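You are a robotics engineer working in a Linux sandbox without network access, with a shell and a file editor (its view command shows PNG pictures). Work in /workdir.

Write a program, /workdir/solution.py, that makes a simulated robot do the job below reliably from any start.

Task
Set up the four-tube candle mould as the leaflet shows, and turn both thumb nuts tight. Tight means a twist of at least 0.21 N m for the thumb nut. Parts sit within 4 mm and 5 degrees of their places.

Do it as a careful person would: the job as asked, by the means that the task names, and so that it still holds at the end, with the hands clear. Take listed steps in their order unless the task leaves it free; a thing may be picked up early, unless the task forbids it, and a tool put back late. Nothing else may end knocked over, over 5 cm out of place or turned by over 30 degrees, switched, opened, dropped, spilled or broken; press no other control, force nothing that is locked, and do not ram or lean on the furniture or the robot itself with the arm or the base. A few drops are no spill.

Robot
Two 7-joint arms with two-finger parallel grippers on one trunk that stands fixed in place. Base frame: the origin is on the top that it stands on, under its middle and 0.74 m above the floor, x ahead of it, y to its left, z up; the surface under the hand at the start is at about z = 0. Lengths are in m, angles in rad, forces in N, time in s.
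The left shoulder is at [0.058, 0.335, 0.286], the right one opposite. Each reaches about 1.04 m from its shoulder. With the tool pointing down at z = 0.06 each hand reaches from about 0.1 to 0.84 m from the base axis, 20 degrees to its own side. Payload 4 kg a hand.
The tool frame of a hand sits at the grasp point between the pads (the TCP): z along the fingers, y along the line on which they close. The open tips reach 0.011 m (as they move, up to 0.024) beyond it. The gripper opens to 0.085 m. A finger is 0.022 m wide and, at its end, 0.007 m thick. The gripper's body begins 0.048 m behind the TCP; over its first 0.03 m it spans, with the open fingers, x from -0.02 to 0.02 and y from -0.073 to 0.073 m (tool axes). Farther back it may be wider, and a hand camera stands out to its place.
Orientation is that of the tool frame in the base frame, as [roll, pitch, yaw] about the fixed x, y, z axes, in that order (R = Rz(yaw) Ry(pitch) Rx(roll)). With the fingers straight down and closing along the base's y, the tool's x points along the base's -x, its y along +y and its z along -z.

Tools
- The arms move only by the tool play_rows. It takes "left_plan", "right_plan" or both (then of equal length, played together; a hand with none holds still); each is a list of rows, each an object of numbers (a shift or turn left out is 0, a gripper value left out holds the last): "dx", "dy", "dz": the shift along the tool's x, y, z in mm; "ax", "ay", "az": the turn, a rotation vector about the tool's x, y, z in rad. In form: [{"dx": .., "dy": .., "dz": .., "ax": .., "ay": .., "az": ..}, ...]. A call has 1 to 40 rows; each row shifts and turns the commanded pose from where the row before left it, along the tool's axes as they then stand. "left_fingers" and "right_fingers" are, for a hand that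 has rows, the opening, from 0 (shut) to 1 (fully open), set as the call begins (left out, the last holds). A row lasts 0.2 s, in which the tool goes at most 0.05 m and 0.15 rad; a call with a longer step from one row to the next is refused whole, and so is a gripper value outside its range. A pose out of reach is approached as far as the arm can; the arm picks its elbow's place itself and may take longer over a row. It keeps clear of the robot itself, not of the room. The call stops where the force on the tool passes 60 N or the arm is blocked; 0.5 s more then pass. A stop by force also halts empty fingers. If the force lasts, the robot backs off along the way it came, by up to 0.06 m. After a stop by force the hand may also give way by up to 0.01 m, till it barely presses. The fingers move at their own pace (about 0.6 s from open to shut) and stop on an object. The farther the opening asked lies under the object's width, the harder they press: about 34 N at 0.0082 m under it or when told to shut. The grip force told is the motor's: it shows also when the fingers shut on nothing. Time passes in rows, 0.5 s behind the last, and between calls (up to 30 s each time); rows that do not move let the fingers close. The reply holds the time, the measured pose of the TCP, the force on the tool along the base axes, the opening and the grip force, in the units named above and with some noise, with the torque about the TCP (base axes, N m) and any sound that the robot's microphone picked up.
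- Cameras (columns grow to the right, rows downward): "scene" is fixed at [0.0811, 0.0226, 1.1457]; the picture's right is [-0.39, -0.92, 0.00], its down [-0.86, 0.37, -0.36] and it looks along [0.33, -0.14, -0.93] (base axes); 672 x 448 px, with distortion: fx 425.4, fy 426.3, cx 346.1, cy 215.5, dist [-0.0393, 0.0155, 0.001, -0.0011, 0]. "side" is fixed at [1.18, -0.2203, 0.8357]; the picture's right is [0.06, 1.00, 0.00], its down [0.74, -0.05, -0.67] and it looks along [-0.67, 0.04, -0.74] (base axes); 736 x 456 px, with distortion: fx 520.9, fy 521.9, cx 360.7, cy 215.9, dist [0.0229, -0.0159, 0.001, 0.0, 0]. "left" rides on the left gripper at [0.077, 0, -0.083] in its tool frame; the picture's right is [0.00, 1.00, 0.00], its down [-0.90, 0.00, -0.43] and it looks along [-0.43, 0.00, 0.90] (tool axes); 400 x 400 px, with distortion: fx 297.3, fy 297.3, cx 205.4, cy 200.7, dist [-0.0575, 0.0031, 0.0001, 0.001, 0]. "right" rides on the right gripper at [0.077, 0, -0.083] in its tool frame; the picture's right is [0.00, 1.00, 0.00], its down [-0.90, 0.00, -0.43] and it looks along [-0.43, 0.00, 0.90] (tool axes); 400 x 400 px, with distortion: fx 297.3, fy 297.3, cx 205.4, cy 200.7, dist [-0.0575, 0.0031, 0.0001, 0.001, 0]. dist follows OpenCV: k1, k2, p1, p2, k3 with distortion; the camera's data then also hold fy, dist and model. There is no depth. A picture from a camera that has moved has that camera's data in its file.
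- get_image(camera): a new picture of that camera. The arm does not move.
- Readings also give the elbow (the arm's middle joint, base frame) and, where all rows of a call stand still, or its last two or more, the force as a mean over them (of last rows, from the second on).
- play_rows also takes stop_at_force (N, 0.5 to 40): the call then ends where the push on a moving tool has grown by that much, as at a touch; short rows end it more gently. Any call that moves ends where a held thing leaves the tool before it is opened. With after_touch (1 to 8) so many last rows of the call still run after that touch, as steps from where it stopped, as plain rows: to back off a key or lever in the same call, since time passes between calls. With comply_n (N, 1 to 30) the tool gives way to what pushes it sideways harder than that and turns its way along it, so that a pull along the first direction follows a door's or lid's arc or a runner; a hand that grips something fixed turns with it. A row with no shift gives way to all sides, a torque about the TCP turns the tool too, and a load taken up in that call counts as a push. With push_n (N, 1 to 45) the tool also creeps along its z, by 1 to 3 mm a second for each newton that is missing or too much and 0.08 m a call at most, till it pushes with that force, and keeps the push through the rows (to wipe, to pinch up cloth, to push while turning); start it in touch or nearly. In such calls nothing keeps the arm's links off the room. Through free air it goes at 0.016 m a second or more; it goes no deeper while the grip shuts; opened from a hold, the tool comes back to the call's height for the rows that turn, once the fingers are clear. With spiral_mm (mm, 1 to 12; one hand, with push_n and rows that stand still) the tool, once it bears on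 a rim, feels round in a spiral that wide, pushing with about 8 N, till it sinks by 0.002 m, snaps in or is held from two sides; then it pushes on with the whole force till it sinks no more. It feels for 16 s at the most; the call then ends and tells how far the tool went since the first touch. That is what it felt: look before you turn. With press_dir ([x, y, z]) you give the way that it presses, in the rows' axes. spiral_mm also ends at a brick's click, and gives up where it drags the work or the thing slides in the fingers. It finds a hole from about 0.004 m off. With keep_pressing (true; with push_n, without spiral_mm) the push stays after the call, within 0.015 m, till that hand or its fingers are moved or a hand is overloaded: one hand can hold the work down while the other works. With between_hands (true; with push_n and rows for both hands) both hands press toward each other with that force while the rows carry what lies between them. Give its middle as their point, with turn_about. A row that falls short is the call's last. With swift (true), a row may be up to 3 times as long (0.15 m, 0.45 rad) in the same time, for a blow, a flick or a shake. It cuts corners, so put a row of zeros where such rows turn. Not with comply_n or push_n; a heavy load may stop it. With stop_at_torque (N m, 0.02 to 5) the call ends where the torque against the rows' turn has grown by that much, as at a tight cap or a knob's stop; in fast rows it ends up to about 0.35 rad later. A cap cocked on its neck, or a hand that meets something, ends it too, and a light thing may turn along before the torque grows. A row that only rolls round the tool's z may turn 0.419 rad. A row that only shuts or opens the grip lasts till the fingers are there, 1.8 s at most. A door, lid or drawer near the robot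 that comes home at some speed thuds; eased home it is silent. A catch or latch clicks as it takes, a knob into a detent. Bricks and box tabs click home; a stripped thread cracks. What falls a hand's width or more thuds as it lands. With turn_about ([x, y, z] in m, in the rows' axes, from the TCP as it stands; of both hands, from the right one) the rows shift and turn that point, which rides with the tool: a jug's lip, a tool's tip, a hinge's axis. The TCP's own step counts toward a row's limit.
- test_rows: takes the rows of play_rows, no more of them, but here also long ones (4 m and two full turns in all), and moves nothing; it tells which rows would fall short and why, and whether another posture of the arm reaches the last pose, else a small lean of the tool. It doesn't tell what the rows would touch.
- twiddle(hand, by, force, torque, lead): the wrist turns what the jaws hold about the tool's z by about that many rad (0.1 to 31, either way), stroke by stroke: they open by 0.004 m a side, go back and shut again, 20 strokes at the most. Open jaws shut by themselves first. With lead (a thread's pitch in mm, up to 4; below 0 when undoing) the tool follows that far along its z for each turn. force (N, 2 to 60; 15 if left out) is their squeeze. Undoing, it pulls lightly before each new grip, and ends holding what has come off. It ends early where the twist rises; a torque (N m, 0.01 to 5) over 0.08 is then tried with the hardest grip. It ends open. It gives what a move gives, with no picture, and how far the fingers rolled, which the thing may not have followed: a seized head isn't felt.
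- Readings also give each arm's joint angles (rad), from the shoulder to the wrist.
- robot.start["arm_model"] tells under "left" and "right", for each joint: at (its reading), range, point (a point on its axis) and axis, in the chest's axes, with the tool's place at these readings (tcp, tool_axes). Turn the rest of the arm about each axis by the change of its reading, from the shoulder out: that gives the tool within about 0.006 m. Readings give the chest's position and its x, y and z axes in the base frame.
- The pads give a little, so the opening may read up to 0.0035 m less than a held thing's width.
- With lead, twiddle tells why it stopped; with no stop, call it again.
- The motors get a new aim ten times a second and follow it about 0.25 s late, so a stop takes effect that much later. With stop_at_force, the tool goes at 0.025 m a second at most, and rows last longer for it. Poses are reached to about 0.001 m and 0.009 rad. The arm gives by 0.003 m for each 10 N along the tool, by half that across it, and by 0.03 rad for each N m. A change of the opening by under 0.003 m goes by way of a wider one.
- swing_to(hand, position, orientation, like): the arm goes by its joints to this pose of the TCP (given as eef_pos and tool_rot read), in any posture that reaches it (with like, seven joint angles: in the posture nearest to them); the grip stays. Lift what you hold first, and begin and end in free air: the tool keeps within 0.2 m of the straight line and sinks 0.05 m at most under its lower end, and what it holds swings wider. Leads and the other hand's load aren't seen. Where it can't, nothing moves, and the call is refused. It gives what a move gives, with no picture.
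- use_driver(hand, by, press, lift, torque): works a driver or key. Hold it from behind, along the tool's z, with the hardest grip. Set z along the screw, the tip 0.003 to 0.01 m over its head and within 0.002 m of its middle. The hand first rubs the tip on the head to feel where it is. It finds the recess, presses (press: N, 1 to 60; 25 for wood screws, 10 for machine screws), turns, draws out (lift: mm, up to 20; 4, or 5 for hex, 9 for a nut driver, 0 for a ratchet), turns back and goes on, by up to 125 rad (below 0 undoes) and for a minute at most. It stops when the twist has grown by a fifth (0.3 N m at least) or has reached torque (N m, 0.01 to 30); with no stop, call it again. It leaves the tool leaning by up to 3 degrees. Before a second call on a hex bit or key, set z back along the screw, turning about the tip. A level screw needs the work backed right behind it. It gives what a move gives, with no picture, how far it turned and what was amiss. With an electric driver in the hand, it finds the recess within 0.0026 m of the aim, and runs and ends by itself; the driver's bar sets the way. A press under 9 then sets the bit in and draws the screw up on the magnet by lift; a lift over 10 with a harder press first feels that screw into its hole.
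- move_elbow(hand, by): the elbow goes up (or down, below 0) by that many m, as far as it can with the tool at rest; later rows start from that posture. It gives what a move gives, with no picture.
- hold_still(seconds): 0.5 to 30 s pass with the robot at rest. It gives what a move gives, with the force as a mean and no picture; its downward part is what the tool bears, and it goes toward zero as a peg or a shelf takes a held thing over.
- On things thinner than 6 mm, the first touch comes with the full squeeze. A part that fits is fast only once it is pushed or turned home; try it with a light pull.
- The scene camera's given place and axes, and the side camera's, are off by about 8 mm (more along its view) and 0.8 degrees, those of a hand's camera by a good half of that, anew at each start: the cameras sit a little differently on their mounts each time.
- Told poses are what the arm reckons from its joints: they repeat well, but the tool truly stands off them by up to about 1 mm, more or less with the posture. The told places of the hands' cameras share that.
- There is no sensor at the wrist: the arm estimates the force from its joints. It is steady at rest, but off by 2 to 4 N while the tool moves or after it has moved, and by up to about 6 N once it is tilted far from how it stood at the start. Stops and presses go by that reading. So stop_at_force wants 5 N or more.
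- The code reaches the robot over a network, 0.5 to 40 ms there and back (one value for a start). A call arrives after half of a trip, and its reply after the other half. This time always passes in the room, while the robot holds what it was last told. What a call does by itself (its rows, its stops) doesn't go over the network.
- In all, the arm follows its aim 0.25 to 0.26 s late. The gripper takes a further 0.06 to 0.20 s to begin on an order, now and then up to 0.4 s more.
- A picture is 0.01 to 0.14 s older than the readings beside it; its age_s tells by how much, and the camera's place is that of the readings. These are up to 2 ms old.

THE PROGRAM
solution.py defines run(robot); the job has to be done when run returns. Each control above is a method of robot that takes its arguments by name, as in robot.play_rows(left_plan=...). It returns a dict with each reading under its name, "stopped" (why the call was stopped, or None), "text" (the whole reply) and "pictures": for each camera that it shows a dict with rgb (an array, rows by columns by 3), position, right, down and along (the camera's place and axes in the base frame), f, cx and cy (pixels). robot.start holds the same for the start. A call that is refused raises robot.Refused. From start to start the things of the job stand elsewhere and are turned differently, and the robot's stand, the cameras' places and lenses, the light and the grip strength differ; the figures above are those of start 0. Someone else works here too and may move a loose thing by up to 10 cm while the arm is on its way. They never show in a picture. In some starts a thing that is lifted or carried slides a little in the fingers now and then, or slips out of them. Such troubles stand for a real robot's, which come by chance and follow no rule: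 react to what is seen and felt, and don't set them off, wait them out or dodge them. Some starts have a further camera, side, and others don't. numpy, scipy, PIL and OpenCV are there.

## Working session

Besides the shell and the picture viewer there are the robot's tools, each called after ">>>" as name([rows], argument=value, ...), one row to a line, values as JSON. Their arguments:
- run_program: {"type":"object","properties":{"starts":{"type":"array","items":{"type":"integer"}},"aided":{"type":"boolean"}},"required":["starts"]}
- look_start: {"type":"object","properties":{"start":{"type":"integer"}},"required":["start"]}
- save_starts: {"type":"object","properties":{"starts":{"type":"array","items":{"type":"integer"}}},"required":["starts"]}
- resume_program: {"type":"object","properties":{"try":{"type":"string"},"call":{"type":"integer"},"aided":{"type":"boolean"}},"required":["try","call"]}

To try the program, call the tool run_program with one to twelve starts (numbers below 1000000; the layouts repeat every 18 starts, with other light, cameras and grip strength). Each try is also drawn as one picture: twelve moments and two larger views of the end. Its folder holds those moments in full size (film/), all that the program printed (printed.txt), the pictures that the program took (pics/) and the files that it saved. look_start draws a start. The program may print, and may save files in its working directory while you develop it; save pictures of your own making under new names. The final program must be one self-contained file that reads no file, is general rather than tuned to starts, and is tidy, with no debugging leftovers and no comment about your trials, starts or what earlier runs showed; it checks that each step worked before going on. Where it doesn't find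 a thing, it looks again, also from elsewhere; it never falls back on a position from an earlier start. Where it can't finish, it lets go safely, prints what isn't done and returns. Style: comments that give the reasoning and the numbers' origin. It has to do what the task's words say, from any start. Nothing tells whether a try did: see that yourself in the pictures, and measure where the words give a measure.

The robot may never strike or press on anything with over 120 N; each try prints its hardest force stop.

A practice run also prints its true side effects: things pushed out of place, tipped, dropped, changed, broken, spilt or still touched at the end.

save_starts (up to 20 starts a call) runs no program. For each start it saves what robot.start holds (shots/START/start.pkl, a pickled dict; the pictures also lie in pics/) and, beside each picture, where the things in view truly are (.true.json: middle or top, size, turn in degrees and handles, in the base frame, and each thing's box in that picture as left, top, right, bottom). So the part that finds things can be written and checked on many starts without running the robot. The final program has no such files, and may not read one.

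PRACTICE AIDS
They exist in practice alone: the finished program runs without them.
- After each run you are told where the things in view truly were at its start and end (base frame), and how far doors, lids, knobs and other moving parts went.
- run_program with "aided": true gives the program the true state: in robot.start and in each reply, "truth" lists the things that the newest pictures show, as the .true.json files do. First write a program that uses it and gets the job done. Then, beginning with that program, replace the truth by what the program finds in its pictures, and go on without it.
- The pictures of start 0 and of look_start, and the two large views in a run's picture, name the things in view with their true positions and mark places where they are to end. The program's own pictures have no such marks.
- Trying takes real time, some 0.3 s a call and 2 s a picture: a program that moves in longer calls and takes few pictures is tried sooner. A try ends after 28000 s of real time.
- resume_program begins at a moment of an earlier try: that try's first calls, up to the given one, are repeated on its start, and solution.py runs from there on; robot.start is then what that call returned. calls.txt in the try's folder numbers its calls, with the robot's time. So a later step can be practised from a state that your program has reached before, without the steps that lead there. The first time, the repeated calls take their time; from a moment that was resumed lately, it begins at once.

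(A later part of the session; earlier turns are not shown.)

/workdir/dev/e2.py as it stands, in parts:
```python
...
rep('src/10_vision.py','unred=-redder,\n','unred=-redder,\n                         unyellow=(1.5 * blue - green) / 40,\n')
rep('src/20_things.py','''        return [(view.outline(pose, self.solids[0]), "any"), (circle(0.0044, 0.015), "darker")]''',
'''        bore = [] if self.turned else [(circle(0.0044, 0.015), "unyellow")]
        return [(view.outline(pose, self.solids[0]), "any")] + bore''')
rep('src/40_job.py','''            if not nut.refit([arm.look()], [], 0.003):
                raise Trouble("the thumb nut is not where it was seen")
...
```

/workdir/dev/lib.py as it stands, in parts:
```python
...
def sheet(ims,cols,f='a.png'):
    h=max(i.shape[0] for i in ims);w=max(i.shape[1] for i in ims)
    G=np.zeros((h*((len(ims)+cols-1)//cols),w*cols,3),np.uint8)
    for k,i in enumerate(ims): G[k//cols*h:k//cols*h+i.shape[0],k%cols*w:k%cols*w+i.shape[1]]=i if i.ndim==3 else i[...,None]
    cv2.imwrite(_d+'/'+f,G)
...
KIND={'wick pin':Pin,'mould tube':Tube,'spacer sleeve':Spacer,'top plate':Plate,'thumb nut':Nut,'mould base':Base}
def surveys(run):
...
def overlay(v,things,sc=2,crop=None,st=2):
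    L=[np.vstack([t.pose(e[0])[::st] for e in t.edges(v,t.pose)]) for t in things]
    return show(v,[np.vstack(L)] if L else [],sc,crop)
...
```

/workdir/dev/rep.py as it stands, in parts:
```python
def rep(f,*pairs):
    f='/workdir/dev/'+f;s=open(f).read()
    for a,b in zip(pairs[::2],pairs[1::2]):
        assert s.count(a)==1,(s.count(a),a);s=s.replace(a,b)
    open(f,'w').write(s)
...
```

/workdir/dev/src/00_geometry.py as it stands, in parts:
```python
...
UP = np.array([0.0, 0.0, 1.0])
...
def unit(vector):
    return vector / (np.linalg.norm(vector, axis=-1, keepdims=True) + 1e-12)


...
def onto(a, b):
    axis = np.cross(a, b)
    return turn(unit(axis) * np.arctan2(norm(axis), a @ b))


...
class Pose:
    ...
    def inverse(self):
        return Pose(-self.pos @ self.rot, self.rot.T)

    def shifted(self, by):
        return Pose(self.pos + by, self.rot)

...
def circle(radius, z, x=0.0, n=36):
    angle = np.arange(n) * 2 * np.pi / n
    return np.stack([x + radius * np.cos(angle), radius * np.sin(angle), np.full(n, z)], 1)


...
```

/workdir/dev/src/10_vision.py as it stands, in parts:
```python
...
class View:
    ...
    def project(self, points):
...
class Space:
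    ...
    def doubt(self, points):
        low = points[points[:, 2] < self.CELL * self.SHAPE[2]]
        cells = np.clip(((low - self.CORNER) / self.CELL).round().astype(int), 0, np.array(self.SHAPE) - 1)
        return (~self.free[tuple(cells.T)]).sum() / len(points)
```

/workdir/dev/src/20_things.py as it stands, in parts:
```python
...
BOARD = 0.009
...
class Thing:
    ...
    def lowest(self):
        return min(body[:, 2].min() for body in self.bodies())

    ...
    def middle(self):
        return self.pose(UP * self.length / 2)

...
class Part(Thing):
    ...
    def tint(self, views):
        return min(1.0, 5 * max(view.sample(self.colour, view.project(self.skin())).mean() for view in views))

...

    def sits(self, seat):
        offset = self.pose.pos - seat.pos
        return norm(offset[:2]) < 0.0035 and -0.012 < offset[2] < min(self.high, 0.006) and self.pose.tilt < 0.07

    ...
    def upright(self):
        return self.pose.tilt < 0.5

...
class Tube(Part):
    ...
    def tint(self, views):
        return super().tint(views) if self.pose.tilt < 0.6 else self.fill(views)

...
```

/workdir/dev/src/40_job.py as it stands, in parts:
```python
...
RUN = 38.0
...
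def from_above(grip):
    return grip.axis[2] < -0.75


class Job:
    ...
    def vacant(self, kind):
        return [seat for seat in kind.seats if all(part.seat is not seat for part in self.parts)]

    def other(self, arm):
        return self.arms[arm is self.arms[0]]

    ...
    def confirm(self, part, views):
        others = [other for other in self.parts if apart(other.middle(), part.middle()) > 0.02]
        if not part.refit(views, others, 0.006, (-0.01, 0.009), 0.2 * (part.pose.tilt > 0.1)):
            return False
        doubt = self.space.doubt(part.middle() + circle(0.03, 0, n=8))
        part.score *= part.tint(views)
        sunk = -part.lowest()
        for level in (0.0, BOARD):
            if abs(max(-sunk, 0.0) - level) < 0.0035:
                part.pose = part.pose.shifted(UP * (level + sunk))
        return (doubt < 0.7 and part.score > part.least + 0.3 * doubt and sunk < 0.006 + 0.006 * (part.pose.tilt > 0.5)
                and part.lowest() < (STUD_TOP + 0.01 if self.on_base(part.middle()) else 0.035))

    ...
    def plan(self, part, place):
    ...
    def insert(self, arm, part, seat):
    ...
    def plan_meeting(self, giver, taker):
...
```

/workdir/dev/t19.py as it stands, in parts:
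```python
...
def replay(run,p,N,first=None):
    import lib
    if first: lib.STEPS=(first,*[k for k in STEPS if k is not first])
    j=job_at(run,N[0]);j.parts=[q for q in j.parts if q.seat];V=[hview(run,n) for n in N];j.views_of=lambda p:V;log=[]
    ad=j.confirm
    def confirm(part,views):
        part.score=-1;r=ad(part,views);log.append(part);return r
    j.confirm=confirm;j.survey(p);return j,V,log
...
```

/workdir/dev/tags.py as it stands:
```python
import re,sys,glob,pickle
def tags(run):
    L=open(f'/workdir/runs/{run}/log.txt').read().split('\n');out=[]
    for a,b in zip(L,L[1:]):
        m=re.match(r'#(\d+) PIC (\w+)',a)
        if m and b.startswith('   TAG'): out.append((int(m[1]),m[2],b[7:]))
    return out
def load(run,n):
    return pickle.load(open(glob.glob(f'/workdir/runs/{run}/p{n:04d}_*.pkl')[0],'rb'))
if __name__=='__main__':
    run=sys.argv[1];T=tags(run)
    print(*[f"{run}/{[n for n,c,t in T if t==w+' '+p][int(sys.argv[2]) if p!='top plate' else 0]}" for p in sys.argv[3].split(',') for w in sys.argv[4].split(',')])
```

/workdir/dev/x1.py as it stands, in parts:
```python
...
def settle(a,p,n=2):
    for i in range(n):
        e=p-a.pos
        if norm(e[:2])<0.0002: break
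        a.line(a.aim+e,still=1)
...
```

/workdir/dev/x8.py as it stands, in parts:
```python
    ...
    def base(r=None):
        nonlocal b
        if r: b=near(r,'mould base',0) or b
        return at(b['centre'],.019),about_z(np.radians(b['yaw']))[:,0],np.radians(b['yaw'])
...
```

```bash
cd /workdir/dev; sed -n 300,530p src/40_job*; cat hook_plate.py t43.py t37.py t28.py
```

```text
            arm.travel(over(CLEAR, aside))
            self.track_base([arm.look()])
            arm.move([over(CLEAR, aside)])
            if not arm.feel(over(0.005, aside)):
                raise Trouble("the wick pin does not meet the base")
            arm.hold = arm.tool.inverse() @ part.pose.at_height(BASE_TOP)
            arm.move([over(part.entry, aside)])
        else:
            self.check_hold(arm.look())
            arm.travel(over(CLEAR))
            self.take_aim(seat)
            arm.move([over(part.pose.pos[2])])
            if arm.feel(over(part.entry)):
                arm.move([arm.aim.shifted(UP * 0.008)])
        for tries, aside in enumerate(HOPS * part.play):
            if tries in (0, 1, 8) and not self.take_aim(seat) and tries == 8:
                raise Trouble(f"the {part.name} is not seen in the hand")
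            arm.move([over((arm.aim @ arm.hold).pos[2], aside)])
            if not arm.feel(over(seat.pos[2] - part.high - 0.008, aside), part.push):
                raise Trouble(f"the {part.name} meets nothing at its place")
            if part.pose.pos[2] < seat.pos[2] + part.high:
                return
            arm.move([arm.aim.shifted(UP * 0.008)])
        raise Trouble(f"the {part.name} does not go into its place")

    def inspect(self, part, seat):
        views = self.views_of(self.base.pose(seat.pos / 2))
        self.track_base(views)
        part.pose = self.base.pose @ seat
        if not (self.confirm(part, views) and part.sits(self.base.pose @ seat)):
            raise Trouble(f"the {part.name} does not sit in its place")

    def install(self, part, seat):
        if isinstance(part, Nut):
            self.examine(part)
        arm, part.pose, grip = self.plan(part, self.base.pose @ seat)
        arm.failed.append(part.pose @ grip)
        self.fetch(arm, part, grip)
        arm.failed.pop()
        if not from_above(grip):
            self.hand_over(part)
        arm = self.arm
        cost, goal = self.plan_put(arm, part, arm.hold.inverse(), [self.base.pose @ seat])
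        if cost > 40:
            raise Trouble(f"the {part.name} cannot be put in as it is held")
        self.insert(arm, part, self.base.pose.inverse() @ goal)
        arm.release()
        arm.plumb(arm.above(arm.aim), step=0.015)
        self.inspect(part, seat)
        part.seat = seat

    def set_down(self, goal):
        arm, part = self.arm, self.arm.part
        arm.travel(goal @ arm.hold.inverse())
        self.check_hold(arm.look())
        tool = goal @ arm.hold.inverse()
        arm.plumb(tool.shifted(UP * 0.06))
        arm.feel(tool.shifted(-UP * 0.012))
        arm.release()
        arm.plumb(arm.above(arm.aim), step=0.015)

    def rests(self, part):
        origins = self.origins[type(part)]
        if not part.round:
            yield origins[:1]
        for radius in (0.09, 0.06, 0.035) if part.round else (0.14,):
            yield [Pose(spot) for spot in self.ground.clearings(radius) if self.in_range(spot)]
        yield origins[-1:]

    def plan_meeting(self, giver, taker):
        options = []
        for grip in giver.part.counter_grips(giver.hold.inverse()):
            for rot in Rotation.random(600, random_state=0).as_matrix():
                tools = {giver: Pose(MEETING, rot), taker: Pose(MEETING, rot) @ giver.hold @ grip}
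                inward = min(-tool.axis[1] * np.sign(arm.shoulder[1]) for arm, tool in tools.items())
                if inward > 0.3 and min(tool(HAND_BULK)[:, 2].min() for tool in tools.values()) > TALL:
                    strain = sum(max(arm.strain(tool), arm.strain(tool @ BACK)) for arm, tool in tools.items())
                    options.append((strain - 4 * inward, tools, grip))
        if not options:
            raise Trouble(f"the {giver.part.name} cannot be passed on as it is held")
        return min(options, key=lambda option: option[0])[1:]

    def hand_over(self, part):
        giver, taker = self.arm, self.other(self.arm)
        tools, grip = self.plan_meeting(giver, taker)
        giver.rise(TALL if part.round else MEETING[2])
        giver.swing(tools[giver])
        taker.set_gap(part.width + 0.03)
        try:
            taker.swing(tools[taker] @ BACK)
            if taker.feel(tools[taker]):
                raise Trouble(f"the second hand met something before the {part.name}")
            taker.take(part, grip)
            self.arm = taker
        finally:
            idle = self.other(self.arm)
            idle.release()
            if norm(idle.tool.pos - tools[idle].pos) < 0.09:
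                idle.move([tools[idle] @ BACK], step=0.01)
            idle.park()

    def let_go(self):
        arm, part = self.arm, self.arm.part
        if part:
            options = [self.plan_put(arm, part, arm.hold.inverse(), goals) for goals in self.rests(part)]
            for goal in [goal for cost, goal in options if cost < 20]:
                with suppress(Trouble):
                    if arm.part:
                        self.set_down(goal)
        with suppress(Trouble):
            if arm.part:
                arm.feel(arm.aim.shifted(-UP * min(part.lowest() + 0.005, 0.19)))
        arm.release()
        arm.rise()

    def forget(self, part):
        self.parts = [other for other in self.parts if other is not part]

    def recover(self, part, trouble):
        print(f"Looking again: {trouble}.")
        self.let_go()
        self.forget(part)
        self.survey(part.middle())
        if apart(part.middle(), self.base.pose.pos) > 0.2:
            self.survey(self.base.pose.pos)

    def fit_all(self, kind):
        self.letdowns = []
        for _ in range(len(kind.seats) + 5):
            part = self.find(kind)
            if not self.vacant(kind):
                return
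            if part is None:
                raise Trouble(f"no {kind.name} is to be seen")
            self.letdowns.append(part.middle())
            try:
                seat = min(self.vacant(kind), key=lambda seat: apart(self.base.pose(seat.pos), part.pose.pos)
                           * (1 if self.on_base(part.middle()) else -1))
                self.install(part, seat)
            except Trouble as trouble:
                self.recover(part, trouble)
        if self.vacant(kind):
            raise Trouble(f"too many attempts at a {kind.name}")

    def plan_turning(self, nut):
        def cost(option):
            arm, azimuth = option
            sweep = [Pose(nut.pose(UP * 0.02), attitude(azimuth - angle)) for angle in np.linspace(0, np.pi, 7)]
            doubt = max(self.space.doubt(tool(HAND_BULK)) for tool in sweep)
            stretch = max(0.0, norm(arm.wrist(sweep[0])) - 0.67)
            first, last = arm.inverse(sweep[0]), arm.inverse(sweep[-1])
            if first is None or last is None or (last[6] - first[6]) * arm.sense[6] < 0:
                return np.inf
            return arm.strain(sweep[3]) + 200 * doubt + 100 * stretch + 2 * (arm.name == "right")

        return min(((arm, azimuth) for arm in self.arms for azimuth in nut.spins()), key=cost)

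    def screw(self, nut):
        self.inspect(nut, nut.seat)
        arm, azimuth = self.plan_turning(nut)
        self.use(arm).travel(Pose(nut.pose.pos, attitude(azimuth)))
        arm.set_gap(0.043)
        nut.refit([arm.look()], [], 0.002)
        tool = Pose(nut.pose(UP * 0.0255), attitude(azimuth))
        arm.plumb(tool.shifted(UP * 0.02))
        if arm.feel(tool) and arm.tool.pos[2] > tool.pos[2] + 0.006:
            raise Trouble("the fingers met something over the thumb nut")
        reply = arm.command("twiddle", None, hand=arm.name, by=float(np.clip(RUN + 2 - nut.turned, 3, 15)),
                            lead=PITCH * 1000, torque=float(np.interp(nut.turned - RUN, [3, 9], [0.31, 0.24])))
        nut.turned += reply["fingers rolled"]
        firm = "torque asked" in (reply["stopped"] or "")
        if firm and nut.turned < RUN / 2 and nut.pose.pos[2] > nut.seat.pos[2] - 0.003:
            arm.command("twiddle", None, hand=arm.name, by=-max(nut.turned, 1.0), lead=-PITCH * 1000, torque=0.4)
            raise Trouble("the thumb nut binds before it is down")
        arm.plumb(arm.above(arm.aim), step=0.015)
        return firm

    def tighten(self, seat):
        self.tight.discard(seat)
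        for _ in range(8):
            self.fit_all(Nut)
            nut = next(part for part in self.parts if part.seat is seat)
            try:
                if self.screw(nut):
                    return self.tight.add(seat)
            except Trouble as trouble:
                self.recover(nut, trouble)
        raise Trouble("a thumb nut does not come tight")

    def work(self):
        self.base = Base(persist(self.spot_base))
        views = self.overview()
        for arm in self.arms:
            persist(self.calibrate, arm)
        self.leads = self.hints(views)
        for kind in STEPS:
            persist(self.fit_all, kind)
        for seat in Nut.seats * 2:
            persist(self.tighten, seat)

    def undone(self):
        missing = [f"{len(self.vacant(kind))} x {kind.name} not in place" for kind in STEPS if self.vacant(kind)]
        loose = len(Nut.seats) - len(self.tight)
        return missing + [f"{loose} x thumb nut not tight"] * bool(loose)


def persist(step, *arguments):
    try:
        return step(*arguments)
    except Trouble as trouble:
        print(f"Trying once more: {trouble}.")
        return step(*arguments)


def run(robot):
    job = Job(robot)
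    try:
        job.work()
    except Trouble as trouble:
        print(f"Stopped: {trouble}.")
        with suppress(Trouble):
            job.let_go()
    with suppress(Trouble):
        job.arm.park()
    undone = job.undone()
    print(f"Not done: {', '.join(undone)}." if undone else "The mould is set up and both thumb nuts are tight.")

# practice: let the plate fall on purpose, then recover it
_ins=Job.insert
def _insert(self,arm,part,seat):
    if not hasattr(self,'rs'): self.rs=np.random.RandomState(int(self.robot.start['left_eef_pos'][0]*1e4));self.drops=_DROPS
    if self.drops>0 and isinstance(part,Plate):
        self.drops-=1;f=max(0,self.rs.uniform(-.15,.9));to=arm.above(self.base.pose@seat@arm.hold.inverse())
        q=arm.q+f*(arm.inverse(to)-arm.q);r=arm.forward(q)[0].rot
        arm.travel(Pose(arm.aim.pos+f*(to.pos-arm.aim.pos),about_z(heading(r[:,1])-heading(arm.aim.rot[:,1]))@arm.aim.rot))
        LOG('DROP',part.name,f);arm.release();self.robot.hold_still(seconds=2);self.robot.get_image(camera='scene');raise Trouble('drop')
    return _ins(self,arm,part,seat)
Job.insert=_insert;_DROPS=2
Job.tighten=lambda self,seat:None
# t43.py RUN/START/N kind : show the candidates of one survey
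from lib import *
from t19 import replay
r,s,n=sys.argv[1].split('/');run=f'0{r}_start{s}';p,N=next(x for x in surveys(run) if x[1][0]>=int(n));K=globals()[sys.argv[2]]
j,V,log=replay(run,p,N,K)
print(N,[(np.round(q.middle()*1e3).astype(int).tolist(),round(np.degrees(q.pose.tilt)),round(float(q.score),2),int(q in j.parts)) for q in log if type(q) is K and q.score>.25])
print([(t['centre'],t['tilt']) for t in V[0].truth if KIND.get(t['name']) is K]);sheet([overlay(v,j.parts,1.1) for v in V],3)
# plan the restaging of all fallen things
from lib import *
from t19 import replay
from multiprocessing import Pool
C=[c for c in pickle.load(open('cases.pkl','rb')) if sys.argv[1] in c[3]['name'] and c[3]['tilt']>20 and c[4]<=int((sys.argv+[1])[2]) and not(c[3]['tilt']>175 and c[3]['centre'][2]>.05)]
def one(c):
    run,p,N,t,_=c;j,V,log=replay(run,p,N,KIND[t['name']]);K=KIND[t['name']];s=f"{run[1:3]}/{run[9:]}/{N[0]} "
    if not j.ground.covers(np.array(t['centre'])): return ''
    q=next((q for q in j.parts if type(q) is K and norm(q.middle()-t['centre'])<.02),None)
    if not q: return s+'MISS; '
    try:
        arm,q.pose,grip=j.plan(q,j.base.pose@j.vacant(K)[0]);arm.part=q;arm.hold=grip.inverse();tools,g=j.plan_meeting(arm,j.other(arm))
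    except Trouble as e: return s+'NOPLAN; '
    return s+f'{arm.name[0]} {np.pi-(q.pose@grip).tilt:.1f} h{grip.pos[2]*1e3:.0f} s'+' '.join('%.1f/%.1f'%(a.strain(t),a.strain(t@Pose(-UP*.1))) for a,t in tools.items())+'; '
if __name__=='__main__': print(''.join(Pool(2).map(one,C)))
# t28.py name [maxcount] : replay the surveys with fallen things
from lib import *
from t19 import replay
from multiprocessing import Pool
C=[c for c in pickle.load(open('cases.pkl','rb')) if sys.argv[1] in c[3]['name'] and c[3]['tilt']>5 and c[4]<=int((sys.argv+[1])[2]) and not(c[3]['tilt']>175 and c[3]['centre'][2]>.05)]
S=int(os.environ.get("S",170))
def one(c):
    run,p,N,t,_=c;j,V,log=replay(run,p,N,KIND[t['name']]);K=KIND[t['name']];c=np.array(t['centre'])
    if not j.ground.covers(c): return None
    P=[q for q in j.parts if type(q) is K and norm(q.middle()-c)<.045 and not(q.seat and t['tilt']>10)];L=[q for q in log if type(q) is K and norm(q.middle()-c)<.06]
    q=max(P or L,key=lambda q:getattr(q,'score',0),default=None);s=f"{run[1:3]}/{run[9:]}/{N[0]} t{t['tilt']} ";good=False
    if q:
        dt=np.degrees(q.pose.tilt)-t['tilt']
        if q.reversible: dt=min(dt,180-np.degrees(q.pose.tilt)-t['tilt'],key=abs)
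        e=q.middle()-c;al=e@q.pose.axis;ac=norm(e-al*q.pose.axis);good=bool(P) and ac<.004 and abs(al)<.005 and abs(dt)<3+5*(K is Nut)
        s+='%s q%.2f ac%.0f z%.0f al%.0f dt%.0f'%('' if P else 'REJ',getattr(q,'score',0),ac*1e3,e[2]*1e3,al*1e3,dt)
    ims=[]
    for v in V:
        r=int(max(.03,K.length*.7,.16*(K is Plate))*297/norm(v.camera.pos-c));ims.append(overlay(v,[q] if q else [],S/(2*r+1),(v.project(c),r),3)[:S-1,:S-1])
    im=np.hstack(ims);cv2.putText(im,s,(3,14),0,.5,(255,255,255),1);return good,s,im,getattr(q,'score',0),(e[2]*1e3 if q and P else np.nan)
if __name__=='__main__':
    R=[r for r in Pool(2).map(one,C) if r];print(sum(r[0] for r in R),'of',len(R),'z',np.nanpercentile([r[4] for r in R],[10,50,90]),'q',np.round(sorted(r[3] for r in R if r[0]),2)[:10]);print('; '.join(r[1] for r in R if not r[0]))
    R.sort(key=lambda r:(r[0],r[3]));sheet([r[2] for r in R[:15 if S<200 else 8]],3 if S<200 else 2)
```

```bash
cd /workdir/dev; export OMP_NUM_THREADS=1; cat lib.py t19.py; cat build; python t43.py 20/209/250 Tube
```

```text
import glob as _g,pickle,json,sys,os
_d=os.path.dirname(os.path.abspath(__file__))
for _f in sorted(_g.glob(_d+'/src/*.py')): exec(compile(open(_f).read(),_f,'exec'))
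from tags import tags,load
import glob
np.set_printoptions(precision=2,suppress=True,linewidth=200)
def tool_of(d,h): return Pose(d['last'][h+'_eef_pos'],Rotation.from_euler('xyz',d['last'][h+'_tool_rot']).as_matrix())
def show(v,loops=(),sc=2,crop=None,mask=None):
    im=np.clip(v.rgb-6,0,255).astype(np.uint8)[...,::-1].copy();o=np.zeros(2)
    if mask is not None: im[cv2.morphologyEx(mask,cv2.MORPH_GRADIENT,np.ones((2,2),np.uint8))>0]=(255,0,255)
    if crop is not None:
        c,r=crop;o=np.round(c)-r;im=cv2.getRectSubPix(im,(2*r+1,2*r+1),tuple(map(float,np.round(c))))
    im=cv2.resize(im,None,fx=sc,fy=sc,interpolation=cv2.INTER_CUBIC)
    for P,col in zip(loops,[(0,255,255),(255,0,0),(0,0,255),(0,255,0)]*20):
        for u in v.project(P)-o:
            if abs(u).max()<3000: cv2.circle(im,tuple(np.round((u+.5)*sc-.5).astype(int).tolist()),1,col,-1)
    return im
def sheet(ims,cols,f='a.png'):
    h=max(i.shape[0] for i in ims);w=max(i.shape[1] for i in ims)
    G=np.zeros((h*((len(ims)+cols-1)//cols),w*cols,3),np.uint8)
    for k,i in enumerate(ims): G[k//cols*h:k//cols*h+i.shape[0],k%cols*w:k%cols*w+i.shape[1]]=i if i.ndim==3 else i[...,None]
    cv2.imwrite(_d+'/'+f,G)
CAM=Pose([.077,0,-.083],Rotation.from_matrix(np.array([[0,1,0],[-.903,0,-.429],[-.429,0,.903]]).T).as_matrix())
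class FakeRobot:
    Refused=ValueError
    def __init__(s): s.start=pickle.load(open('/workdir/shots/0/start.pkl','rb'))
def pics(run,h=None): return sorted((int(os.path.basename(f)[1:5]),f.split('_')[-1][:-4]) for f in glob.glob(f'/workdir/runs/{run}/p*_{h or "*"}.pkl'))
def state(run,n):
    F=sorted(glob.glob(f'/workdir/runs/{run}/s????.pkl'));F=[f for k,f in enumerate(F) if int(f[-8:-4])<=n or k<2]
    return pickle.load(open(F[-1],'rb')) if F else None
def hview(run,n,cal=True):
    h=dict(pics(run))[n];d=load(run,n)
    v=View(d['pic']);v.tool=tool_of(d,h);v.truth=d['truth'];v.gap=d['last'][h+'_finger_gap'];v.n=n;v.h=h
    v.told=v.tool@CAM;v.remount(mount_of(run,h) if cal else np.zeros(6))
    v.covered=v.shadow([v.tool(b) for b in fingers(v.gap)]);return v
_MC={}
def mount_of(run,h):
    if int(run[:3])>=23:
        s=state(run,0);m=s['mounts'][h=='right'];L=CAM.inverse()@Pose(*s['lens'][h=='right'])@Pose(m[:3],turn(m[3:]));return np.append(L.pos,turn_of(L.rot))
    if 16<=int(run[:3])<22: return state(run,0)['mounts'][h=='right']
    if (run,h) not in _MC:
        V=[hview(run,n,False) for n,_ in pics(run,h)[:5]]
        b=Base((slabs(V[0],'green',.017,.28,.08) or [Pose(*state(run,0)['base'])])[0].at_height(0));m=np.zeros(6);S=b.bodies()[1:]
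        p=fit(V,b.edges,b.pose,[0.01, 0.01, 0.0005, 0, 0, 0.05] + [0.005] * 3 + [0.01] * 3,(18, 14, 10, 7, 5, 3, 2, 1.5),S,mount=m)
        _MC[run,h]=m;_MC[run,h,'q']=(support(V,b.edges,p,S),np.median([np.median(abs(v.match(v.tool,e,'darker',4,None)(v.tool))) for v in V for e in PAD_EDGES]))
    return _MC[run,h]
def tpose(t): return Pose(at(t['centre'],t['foot_top_z'][0]),about_z(np.radians(t['yaw'])))
def job_at(run,n):
    j=Job(FakeRobot());s=state(run,n)
    for a,m in zip(j.arms,s['mounts']): a.mount=m
    j.base=Base(Pose(*s['base']));j.arm=j.arms[s['arm']];j.space.free=np.unpackbits(s['free'])[:j.space.free.size].reshape(j.space.SHAPE)>0
    for k,p,r,i in s['parts']:
        q=globals()[k](Pose(p,r));q.seat=None if i is None else q.seats[i];j.parts.append(q)
    j.pegs=[Peg(Pose(p)) for p in s['pegs']];return j
KIND={'wick pin':Pin,'mould tube':Tube,'spacer sleeve':Spacer,'top plate':Plate,'thumb nut':Nut,'mould base':Base}
def surveys(run):
    import re
    out=[];cur=None
    for l in open(f'/workdir/runs/{run}/log.txt'):
        if l.startswith('>> survey'): cur=(np.array(re.findall(r'-?\d+\.\d*',l)[:3],float),[])
        elif l.startswith('<< survey'):
            if len(cur[1])>=2+(int(run[:3])>16): out.append(cur)
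            cur=None
        elif cur and 'PIC' in l: cur[1].append(int(l.split()[0][1:]))
    return out
def truths(v): return [KIND[t['name']](tpose(t)) for t in v.truth if t['name'] in KIND and t['tilt']<5]
def overlay(v,things,sc=2,crop=None,st=2):
    L=[np.vstack([t.pose(e[0])[::st] for e in t.edges(v,t.pose)]) for t in things]
    return show(v,[np.vstack(L)] if L else [],sc,crop)
def fits(run,who):
    "yield (picture number, caller, thing name, q, pos, line) of the logged fits"
    import re
    n=0
    for l in open(f'/workdir/runs/{run}/log.txt'):
        if ' PIC ' in l: n=int(l.split()[0][1:])
        m=re.match(r'\s*FIT (\w+) (.*?) q (\S+) at \[(.*?)\] d \[(.*?)\]',l)
        if m and m[1] in who: yield n,m[1],m[2],float(m[3]),np.array(m[4].split(),float)/1e3,np.array(m[5].split(),float)/1e3,' '.join(l.split())
def runs(*pre): return sorted(os.path.basename(r) for a in pre for r in glob.glob('/workdir/runs/'+a+'*'))
def parts_of(v,t,solids=[]):
    h=v.shadow(solids);return [(n,*np.round(v.agreement(t.pose(e),n,np.zeros((1,3)),h)[:,0],1).tolist()) for e,n in t.edges(v,t.pose)]
def blocks(run,name):
    "picture numbers taken directly under '>> name'"
    out=[];cur=None
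    for l in open(f'/workdir/runs/{run}/log.txt'):
        if l.startswith('>> '+name): cur=[];out.append(cur)
        elif l.startswith(('>>','!!')): cur=None
        elif cur is not None and ' PIC ' in l: cur.append(int(l.split()[0][1:]))
    return out
# replay the surveys of runs
from lib import *
def replay(run,p,N,first=None):
    import lib
    if first: lib.STEPS=(first,*[k for k in STEPS if k is not first])
    j=job_at(run,N[0]);j.parts=[q for q in j.parts if q.seat];V=[hview(run,n) for n in N];j.views_of=lambda p:V;log=[]
    ad=j.confirm
    def confirm(part,views):
        part.score=-1;r=ad(part,views);log.append(part);return r
    j.confirm=confirm;j.survey(p);return j,V,log
if __name__=='__main__':
  G={}
  for run in sorted(os.path.basename(r) for a in sys.argv[1:] for r in glob.glob('../runs/'+a+'*')):
    last=None
    for p,N in surveys(run):
        j,V,log=replay(run,p,N);T=[t for t in {(t['name'],*t['centre']):t for v in V for t in v.truth or []}.values() if t['name'] in KIND and t['name']!='mould base'];hit=set()
        for q in log+[q for q in j.parts if q not in log]:
            c=[(norm(q.middle()-t['centre']),k) for k,t in enumerate(T) if KIND[t['name']] is type(q)];d,k=min(c,default=(1,0))
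            dt=abs(np.degrees(q.pose.tilt)-T[k]['tilt']) if c else 99;dt=min(dt,abs(180-np.degrees(q.pose.tilt)-T[k]['tilt'])) if c else 99
            ok=d<.009 and dt<10
            if q in j.parts:
                if ok:
                    hit.add(k)
                    if q in log: G.setdefault((q.name,q.pose.tilt>.1),[]).append([q.score,*(q.middle()-T[k]['centre'])*1e3,dt,q.tint(V)])
                else: print(run,N,'FALSE',q.name,q.middle()*1e3,'tint %.2f low %.3f tilt %.0f q %.2f d %.0f doubt %.2f'%(q.tint(V),q.lowest(),np.degrees(q.pose.tilt),getattr(q,'score',-1),d*1e3,j.space.doubt(q.middle()+circle(.03,0,n=8))))
            elif not ok and q.score>.38 and not any(apart(o.pose.pos,q.pose.pos)<.012 and o.score>q.score for o in j.parts if hasattr(o,'score')): G.setdefault(('near miss '+q.name,q.pose.tilt>.1),[]).append([q.score,0,0,0,0,q.tint(V)])
        for k,t in enumerate(T):
            if k not in hit and apart(t['centre'],p)<.2 and all(v.shows(v.project(t['centre'])) for v in V):
                print(run,N,'MISSED',t['name'],t['centre'],t['tilt'],[(q.name[:5],round(float(q.score),2),round(np.degrees(q.pose.tilt))) for q in log if min(apart(q.middle(),t['centre']),apart(q.pose.pos,t['centre']))<.03])
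  for k,g in sorted(G.items()): g=np.array(g);print(k[0],'lying' if k[1] else '',len(g),'q',np.percentile(g[:,0],[0,10,50,100]),g[:,1:].mean(0),g[:,1:].std(0),'tint',np.percentile(g[:,-1],[0,10,50,100]))
#!/bin/bash
# build [extra files]: development build with logging
cd /workdir/dev; cat src/*.py devlog2.py "$@" devlog.py > ../solution.py; python3 -c "import ast;ast.parse(open('/workdir/solution.py').read())"
[250, 252, 254] [([319, -240, 60], 0, 0.82, 0), ([485, -87, 83], 0, 0.93, 0), ([315, 52, 17], 87, 0.65, 0), ([351, 76, 16], 90, 0.38, 0), ([669, -181, 18], 90, 0.63, 1), ([316, 53, 20], 96, 0.79, 0), ([326, 54, 51], 133, 0.51, 0), ([318, 51, 35], 68, 0.65, 1), ([286, -182, 36], 109, 0.31, 0), ([286, -182, 36], 71, 0.28, 0), ([339, 123, 36], 90, 0.38, 0), ([339, 123, 36], 109, 0.34, 0), ([339, 123, 36], 71, 0.37, 0), ([363, 73, 36], 90, 0.35, 0), ([363, 73, 36], 109, 0.43, 0), ([363, 73, 36], 71, 0.37, 0)]
[([0.316, 0.053, 0.014], 90), ([0.772, -0.249, 0.069], 0), ([0.668, -0.181, 0.022], 90), ([0.485, -0.088, 0.083], 0)]
```

```bash
cd /workdir/dev; export OMP_NUM_THREADS=1; cat > t43.py <<'E'
# t43.py RUN/START/N kind : show the candidates of one survey
from lib import *
from t19 import replay
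r,s,n=sys.argv[1].split('/');run=f'0{r}_start{s}';p,N=next(x for x in surveys(run) if x[1][0]>=int(n));K=globals()[sys.argv[2]]
j,V,log=replay(run,p,N,K)
print(N)
for q in log:
    if type(q) is K and q.score>.3: print(np.round(q.middle()*1e3).astype(int).tolist(),'tilt',round(np.degrees(q.pose.tilt)),'q',round(float(q.score),2),'kept',int(q in j.parts),'low %.0f'%(q.lowest()*1e3),'doubt %.2f'%j.space.doubt(q.middle()+circle(.03,0,n=8)))
print([(t['centre'],t['tilt']) for t in V[0].truth or [] if KIND.get(t['name']) is K]);sheet([overlay(v,j.parts,1.1) for v in V],3)
E
python t43.py 20/209/250 Tube
```

```text
[250, 252, 254]
[319, -240, 60] tilt 0 q 0.82 kept 0 low 0 doubt 1.00
[485, -87, 83] tilt 0 q 0.93 kept 0 low 23 doubt 0.00
[315, 52, 17] tilt 87 q 0.65 kept 0 low 0 doubt 0.00
[351, 76, 16] tilt 90 q 0.38 kept 0 low 3 doubt 0.00
[669, -181, 18] tilt 90 q 0.63 kept 1 low 5 doubt 0.00
[316, 53, 20] tilt 96 q 0.79 kept 0 low 0 doubt 0.00
[326, 54, 51] tilt 133 q 0.51 kept 0 low 0 doubt 0.00
[318, 51, 35] tilt 68 q 0.65 kept 1 low 0 doubt 0.00
[286, -182, 36] tilt 109 q 0.31 kept 0 low 3 doubt 1.00
[339, 123, 36] tilt 90 q 0.38 kept 0 low 23 doubt 0.00
[339, 123, 36] tilt 109 q 0.34 kept 0 low 3 doubt 0.00
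[339, 123, 36] tilt 71 q 0.37 kept 0 low 3 doubt 0.00
[363, 73, 36] tilt 90 q 0.35 kept 0 low 23 doubt 0.00
[363, 73, 36] tilt 109 q 0.43 kept 0 low 3 doubt 0.00
[363, 73, 36] tilt 71 q 0.37 kept 0 low 3 doubt 0.00
[([0.316, 0.053, 0.014], 90), ([0.772, -0.249, 0.069], 0), ([0.668, -0.181, 0.022], 90), ([0.485, -0.088, 0.083], 0)]
```

```bash
cd /workdir/dev; export OMP_NUM_THREADS=1; cat > /tmp/x.py <<'E'
import sys;sys.path.insert(0,'/workdir/dev')
from lib import *
import lib
from t19 import replay
r,s,n=sys.argv[1].split('/');run=f'0{r}_start{s}';p,N=next(x for x in surveys(run) if x[1][0]>=int(n));K=globals()[sys.argv[2]]
o=Thing.refit
def refit(self,*a,**k):
    m=self.middle();t=self.pose.tilt;r=o(self,*a,**k)
    if type(self) is K and r: print(np.round(m*1e3),round(np.degrees(t)),'->',np.round(self.middle()*1e3),round(np.degrees(self.pose.tilt)),'q %.2f low %.0f tint %.2f'%(self.score,self.lowest()*1e3,self.tint(a[0])))
    return r
Thing.refit=refit
j,V,log=replay(run,p,N,K)
c=np.array([.316,.053,.014])
T=Tube(Pose(c,np.eye(3)))
print([v.camera.pos for v in V])
sheet([overlay(v,[q for q in j.parts if type(q) is K],3,(v.project(c),60)) for v in V],3)
E
python /tmp/x.py 20/209/250 Tube
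```

```text
[ 325. -234.   64.] 0 -> [ 319. -240.   54.] 0 q 0.82 low -6 tint 1.00
[486. -87.  83.] 0 -> [485. -87.  83.] 0 q 0.93 low 23 tint 1.00
[318.  54.  16.] 90 -> [315.  52.   4.] 87 q 0.66 low -12 tint 0.99
[ 666. -182.   16.] 90 -> [ 669. -181.   18.] 90 q 0.64 low 5 tint 1.00
[330.  52.  36.] 90 -> [316.  53.   7.] 96 q 0.79 low -13 tint 1.00
[330.  52.  36.] 109 -> [326.  54.  35.] 133 q 0.54 low -16 tint 0.94
[330.  52.  36.] 71 -> [318.  51.  26.] 68 q 0.65 low -9 tint 1.00
[array([0.43, 0.03, 0.45]), array([0.59, 0.02, 0.44]), array([ 0.54, -0.14,  0.45])]
```

View /workdir/dev/a.png

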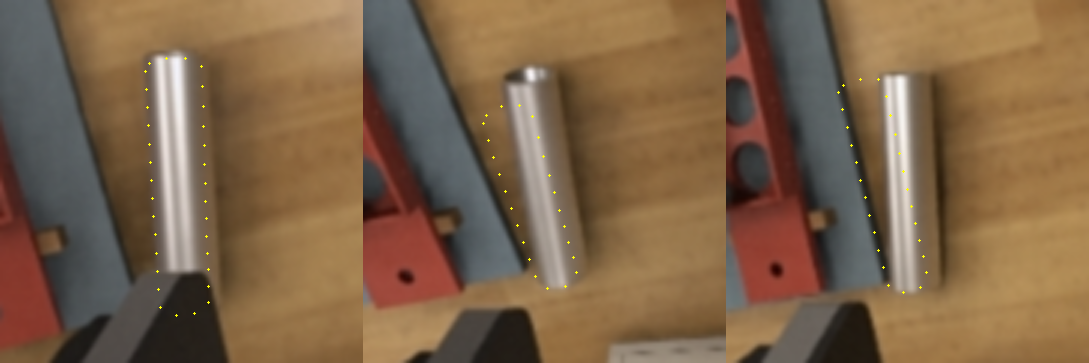

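```bash
cd /workdir/dev; export OMP_NUM_THREADS=1; cat rep.py; time python t28.py tube 3; time python t28.py spacer 3
```

```text
def rep(f,*pairs):
    f='/workdir/dev/'+f;s=open(f).read()
    for a,b in zip(pairs[::2],pairs[1::2]):
        assert s.count(a)==1,(s.count(a),a);s=s.replace(a,b)
    open(f,'w').write(s)
def repdef(f,name,new,after=''):
    import re
    f='/workdir/dev/'+f;s=open(f).read();o=s.index(after)
    m=re.compile(r'^( *)def '+name+r'\(',re.M).search(s,o);n=len(m[1])
    e=re.compile(r'\n\n+(?= {0,%d}\S)|\n\Z'%n).search(s,m.end())
    open(f,'w').write(s[:m.start()]+new.strip('\n')+s[e.start():])
28 of 46 z [-3.59  0.89  4.  ] q [0.62 0.63 0.64 0.67 0.67 0.68 0.71 0.71 0.72 0.72]
17/198/223 t90  q0.75 ac1 z-1 al-0 dt-5; 17/198/230 t90  q0.72 ac3 z2 al1 dt7; 17/198/256 t90  q0.74 ac5 z-5 al1 dt4; 19/201/367 t95 REJ q0.44 ac6 z6 al-2 dt7; 19/201/382 t95  q0.78 ac7 z7 al-1 dt7; 19/201/397 t95  q0.58 ac4 z3 al0 dt4; 20/200/312 t90  q0.78 ac4 z4 al-0 dt4; 20/202/213 t90  q0.82 ac4 z4 al-0 dt3; 20/202/255 t90  q0.77 ac5 z5 al0 dt1; 20/202/255 t90  q0.78 ac5 z3 al-0 dt-2; 20/202/276 t90  q0.87 ac6 z6 al0 dt1; 20/202/355 t67  q0.74 ac5 z3 al-2 dt3; 20/203/357 t90  q0.75 ac5 z-5 al1 dt0; 20/203/384 t90  q0.69 ac8 z-8 al-0 dt-2; 20/205/228 t90  q0.78 ac6 z-6 al0 dt-2; 20/209/134 t90  q0.62 ac4 z-4 al-1 dt-4; 20/209/250 t90  q0.65 ac20 z21 al9 dt-22; 20/211/364 t85  q0.74 ac4 z4 al-5 dt-3
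19 of 19 z [0.49 0.86 1.56] q [0.67 0.69 0.72 0.74 0.74 0.75 0.76 0.79 0.83 0.83]

real	0m51.178s
user	1m34.811s
sys	0m1.509s

real	0m22.330s
user	0m42.360s
sys	0m0.866s
```

```bash
cd /workdir/dev; export OMP_NUM_THREADS=1; python - <<'E'
from rep import *
rep('src/40_job.py','''        sunk = -part.lowest()
        for level in (0.0, BOARD):
            if abs(max(-sunk, 0.0) - level) < 0.0035:
                part.pose = part.pose.shifted(UP * (level + sunk))
        return (doubt < 0.7 and part.score > part.least + 0.3 * doubt and sunk < 0.006 + 0.006 * (part.pose.tilt > 0.5)
''','''        sunk = -part.lowest()
        part.settle()
        return (doubt < 0.7 and part.score > part.least + 0.3 * doubt and sunk < 0.006 + 0.01 * np.sin(part.pose.tilt)
''')
rep('src/20_things.py','''    def sits(self, seat):
''','''    def settle(self):
        if self.reversible and not self.upright():
            ends = self.pose([[0, 0, 0], UP * self.length])
            ends[:, 2] = np.maximum(ends[:, 2], self.width / 2 * np.sin(self.pose.tilt))
            self.pose = Pose(ends[0], onto(UP, unit(ends[1] - ends[0])))
        for level in (0.0, BOARD):
            if abs(max(self.lowest(), 0.0) - level) < 0.0035:
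                self.pose = self.pose.shifted(UP * (level - self.lowest()))

    def sits(self, seat):
''')
E
python t28.py tube 3; python t28.py spacer 3
```

```text
32 of 46 z [-4.02 -0.11  2.17] q [0.58 0.62 0.63 0.64 0.67 0.67 0.68 0.71 0.71 0.72]
17/198/223 t90  q0.75 ac1 z-1 al-0 dt-5; 17/198/230 t90  q0.72 ac3 z2 al1 dt7; 17/198/256 t90  q0.74 ac5 z-5 al1 dt4; 19/201/367 t95 REJ q0.44 ac2 z1 al1 dt1; 19/201/382 t95  q0.78 ac6 z6 al-1 dt7; 20/202/255 t90  q0.77 ac5 z5 al0 dt1; 20/202/255 t90  q0.78 ac5 z2 al-0 dt-1; 20/202/276 t90  q0.87 ac6 z6 al0 dt1; 20/202/328 t66  q0.72 ac4 z-4 al2 dt1; 20/202/355 t67  q0.74 ac5 z3 al-2 dt3; 20/203/357 t90  q0.75 ac5 z-5 al1 dt0; 20/203/384 t90  q0.69 ac7 z-8 al-0 dt-2; 20/205/228 t90  q0.78 ac6 z-6 al0 dt-2; 20/209/134 t90  q0.62 ac4 z-4 al-1 dt-4
19 of 19 z [-0.06  0.49  1.47] q [0.67 0.69 0.72 0.74 0.74 0.75 0.76 0.79 0.83 0.83]
```

```bash
cd /workdir/dev; export OMP_NUM_THREADS=1; cat > /tmp/y.py <<'E'
import sys;sys.path.insert(0,'/workdir/dev')
from lib import *
from t19 import replay
r,s,n=sys.argv[1].split('/');run=f'0{r}_start{s}';p,N=next(x for x in surveys(run) if x[1][0]>=int(n));K=globals()[sys.argv[2]]
j,V,log=replay(run,p,N,K)
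for q in j.parts:
  if type(q) is K and q.pose.tilt>.1:
    print(q.middle(),np.degrees(q.pose.tilt),q.upright())
    try:
        arm,q.pose,grip=j.plan(q,j.base.pose@j.vacant(K)[0]);print(arm.name,grip.pos,grip.axis,from_above(grip))
        arm.part=q;arm.hold=grip.inverse();tools,g=j.plan_meeting(arm,j.other(arm))
    except Trouble as e: print(e)
E
python /tmp/y.py 20/209/228 Spacer
```

```text
[0.23 0.17 0.04] 112.15928517502797 False
right [0.01 0.01 0.06] [-0.39 -0.39 -0.83] True
the spacer sleeve cannot be passed on as it is held
```

```bash
cd /workdir/dev; export OMP_NUM_THREADS=1; python - <<'E'
from rep import *
rep('t37.py',"arm.hold=grip.inverse();tools,g=j.plan_meeting(arm,j.other(arm))","arm.hold=grip.inverse();tools,g=({},0) if from_above(grip) else j.plan_meeting(arm,j.other(arm))")
E
python t37.py tube 3; python t24.py $(seq 0 17) | tail -20; ./build hook_plate.py
```

```text
17/198/223 r 0.5 h12 s0.4/0.4 0.1/0.1; 17/198/230 r 0.6 h5 s0.3/0.3 1.1/0.9; 17/198/256 NOPLAN; 18/208/171 r 0.0 h50 s0.2/0.2 0.2/0.2; 18/208/240 r 0.4 h50 s0.2/0.2 0.2/0.2; 18/208/253 r 0.4 h50 s0.2/0.2 0.2/0.2; 19/201/367 MISS; 19/201/382 r 0.0 h47 s0.4/0.4 0.1/0.2; 19/201/397 r 0.0 h48 s0.4/0.4 0.3/0.3; 19/205/223 r 0.0 h15 s0.4/0.4 0.4/0.5; 19/205/321 r 0.0 h33 s0.4/0.4 0.5/0.5; 19/205/342 r 0.0 h31 s0.4/0.4 0.4/0.4; 20/200/233 r 0.0 h50 s0.4/0.4 0.5/0.5; 20/200/289 r 0.0 h50 s0.4/0.4 0.4/0.5; 20/200/312 r 0.0 h50 s0.4/0.4 0.5/0.5; 20/200/318 l 0.0 h50 s0.5/0.4 1.3/2.0; 20/202/143 r 0.3 h46 s0.4/0.4 0.3/0.1; 20/202/164 r 0.0 h32 s0.4/0.4 0.4/0.5; 20/202/213 r 0.0 h50 s0.2/0.2 0.2/0.2; 20/202/255 r 0.0 h50 s0.4/0.4 0.5/0.5; 20/202/255 r 0.0 h50 s0.2/0.2 0.2/0.2; 20/202/276 r 0.0 h50 s0.4/0.4 0.5/0.5; 20/202/276 r 0.0 h32 s0.8/1.0 0.1/0.1; 20/202/297 r 0.0 h50 s0.4/0.4 0.5/0.5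; 20/202/328 r 0.3 h17 s0.5/0.5 0.5/0.3; 20/202/349 r 0.0 h20 s0.5/0.5 0.2/0.2; 20/202/355 r 0.3 h51 s0.4/0.4 0.5/0.5; 20/203/303 r 0.5 h10 s0.4/0.4 0.3/0.3; 20/203/357 r 0.3 h10 s0.4/0.4 0.2/0.2; 20/203/357 r 0.3 h45 s0.4/0.4 0.4/0.2; 20/203/378 r 0.3 h46 s0.4/0.4 0.4/0.2; 20/203/384 r 0.3 h11 s0.4/0.4 0.1/0.1; 20/205/228 r 0.0 h49 s0.2/0.2 0.2/0.2; 20/209/134 r 0.0 h31 s0.2/0.2 0.2/0.2; 20/209/155 r 0.0 h32 s0.8/1.0 0.1/0.1; 20/209/250 l 0.0 h50 s0.8/0.8 0.1/0.1; 20/209/276 r 0.0 h32 s0.8/1.0 0.1/0.1; 20/209/298 r 0.0 h50 s0.2/0.2 0.2/0.2; 20/209/346 r 0.0 h50 s0.2/0.2 0.2/0.2; 20/210/247 r 0.0 h32 s0.4/0.4 0.4/0.5; 20/210/333 r 0.0 h32 s0.4/0.4 0.4/0.5; 20/210/339 l 0.0 h32 s1.1/1.1 0.3/0.3; 20/211/297 r 0.0 h31 s0.4/0.4 0.4/0.4; 20/211/364 l 0.3 h54 s1.1/1.1 1.0/1.8; 20/211/364 r 0.0 h50 s0.4/0.4 0.4/0.5; 20/211/390 r 0.0 h50 s0.4/0.4 0.5/0.5; 
0 Pr2 Pr2 Pr2 Pr3 Tr2 Tr3 Tr2 Tr4 Sr2 Sr2 Pr0 Nr0l Nl0l 5s
1 Pr2 Pr2 Pr2 Pr2 Tr2 Tr2 Tr3 Tr2 Sr0 Sr2 Pr0 Nr0r Nl4l 6s
2 Pr2 Pr2 Pr2 Pr3 Tr2 Tr3 Tr2 Tr5 Sr4 Sr0 Pr0 Nr2l Nr0l 2s
3 Pr2 Pr2 Pr2 Pr2 Tr2 Tr3 Tr2 Tr2 Sr2 Sr2 Pr0 Nl2l Nl5l 3s
4 Pr2 Pr2 Pr2 Pr3 Tr2 Tr2 Tr3 Tr4 Sr2 Sr2 Pr0 Nr0l Nl2l 2s
5 Pr2 Pr2 Pr3 Pr2 Tr2 Tr2 Tr4 Tr2 Sr2 Sr2 Pr0 Nr0l Nr0l 2s
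6 Pr2 Pr2 Pr2 Pr2 Tr2 Tr2 Tr3 Tr2 Sr0 Sl2 Pr0 Nr0l Nr0l 2s
7 Pr2 Pr2 Pr2 Pr2 Tr2 Tr2 Tr2 Tr4 Sr0 Sr0 Pr0 Nr2r Nl5l 2s
8 Pr2 Pr3 Pr2 Pr2 Tr2 Tr3 Tr2 Tr2 Sr2 Sr2 Pr0 Nr0r Nl4l 2s
9 Pr2 Pr2 Pr2 Pr2 Tr2 Tr3 Tr2 Tr4 Sr0 Sr2 Pr0 Nr2r Nl0l 2s
10 Pr2 Pr2 Pr2 Pr2 Tr2 Tr2 Tr2 Tr3 Sr4 Sl2 Pr0 Nr2l Nl6l 2s
11 Pr2 Pr2 Pr2 Pr3 Tr2 Tr2 Tr2 Tr4 Sr2 Sr2 Pr0 Nr0l Nl5l 2s
12 Pr2 Pr2 Pr2 Pr2 Tr3 Tr2 Tr2 Tr2 Sr2 Sr0 Pr0 Nr0l Nr2l 3s
13 Pr2 Pr2 Pr3 Pr2 Tr2 Tr2 Tr4 Tr2 Sr2 Sr0 Pr0 Nr0l Nl2l 2s
14 Pr2 Pr2 Pr3 Pr2 Tr2 Tr2 Tr4 Tr2 Sr2 Sl2 Pl0 Nl0l Nl4l 2s
15 Pr2 Pr2 Pr2 Pr2 Tr2 Tr3 Tr2 Tr2 Sr0 Sl2 Pl0 Nl0l Nl2l 2s
16 Pr2 Pr2 Pr2 Pr3 Tr2 Tr3 Tr2 Tr4 Sr2 Sl2 Pl0 Nr0r Nl5l 2s
17 Pr2 Pr2 Pr2 Pr3 Tr2 Tr2 Tr2 Tr4 Sr2 Sr2 Pr0 Nl0l Nl4l 2s
```

```bash
cd /workdir; ls runs | tail -3; tail -5 solution.py; grep -c _DROPS solution.py
```

```text
023_start315
023_start316
023_start317
_run=run
def run(robot):
    try: _run(_Spy(robot))
    finally: _pk.dump(_TR,open('calls.pkl','wb'))
_MODEL={'left': {'at': [-0.12392, 0.33528, -0.75573, 1.55456, 0.2337, 1.34495, 2.48325], 'range': [[-3.05433, 3.05433], [-2.19911, 2.19911], [-3.05433, 3.05433], [0.03491, 2.53073], [-3.05433, 3.05433], [-2.04204, 2.04204], [-3.05433, 3.05433]], 'point': [[0.06, 0.33, -0.1283], [0.0593, 0.3353, 0.0], [0.1272, 0.3502, 0.1987], [0.1924, 0.3537, 0.3988], [0.3497, 0.2245, 0.3535], [0.4314, 0.1614, 0.3298], [0.4313, 0.1613, 0.1624]], 'axis': [[0.0, 0.0, -1.0], [-0.1236, 0.9923, 0.0], [0.3265, 0.0407, 0.9443], [0.5528, 0.8022, -0.2256], [0.7719, -0.5949, -0.2241], [0.6104, 0.7921, 0.0], [-0.0002, 0.0001, -1.0]], 'slides': [False, False, False, False, False, False, False], 'tcp': [0.4313, 0.1613, 0.0203], 'tool_axes': [[-1.0, -0.0017, 0.0002], [-0.0017, 1.0, 0.0001], [-0.0002, 0.0001, -1.0]]}, 'right': {'at': [-0.5798, 0.39567, 0.35901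, 1.26484, -0.13544, 1.50465, -2.21866], 'range': [[-3.05433, 3.05433], [-2.19911, 2.19911], [-3.05433, 3.05433], [0.03491, 2.53073], [-3.05433, 3.05433], [-2.04204, 2.04204], [-3.05433, 3.05433]], 'point': [[0.06, -0.33, -0.1283], [0.0571, -0.3345, 0.0], [0.1214, -0.3843, 0.1942], [0.1942, -0.4248, 0.3874], [0.3249, -0.5867, 0.3728], [0.3888, -0.6708, 0.3658], [0.3889, -0.6708, 0.1983]], 'axis': [[0.0, 0.0, 1.0], [0.5479, 0.8366, 0.0], [-0.3225, 0.2112, -0.9227], [0.7842, 0.6056, -0.1354], [-0.6027, 0.7952, 0.0662], [0.7969, 0.6041, -0.0007], [0.0007, 0.0003, 1.0]], 'slides': [False, False, False, False, False, False, False], 'tcp': [0.3888, -0.6708, 0.0563], 'tool_axes': [[-1.0, -0.0008, 0.0007], [-0.0008, 1.0, -0.0003], [-0.0007, -0.0003, -1.0]]}}
2
```

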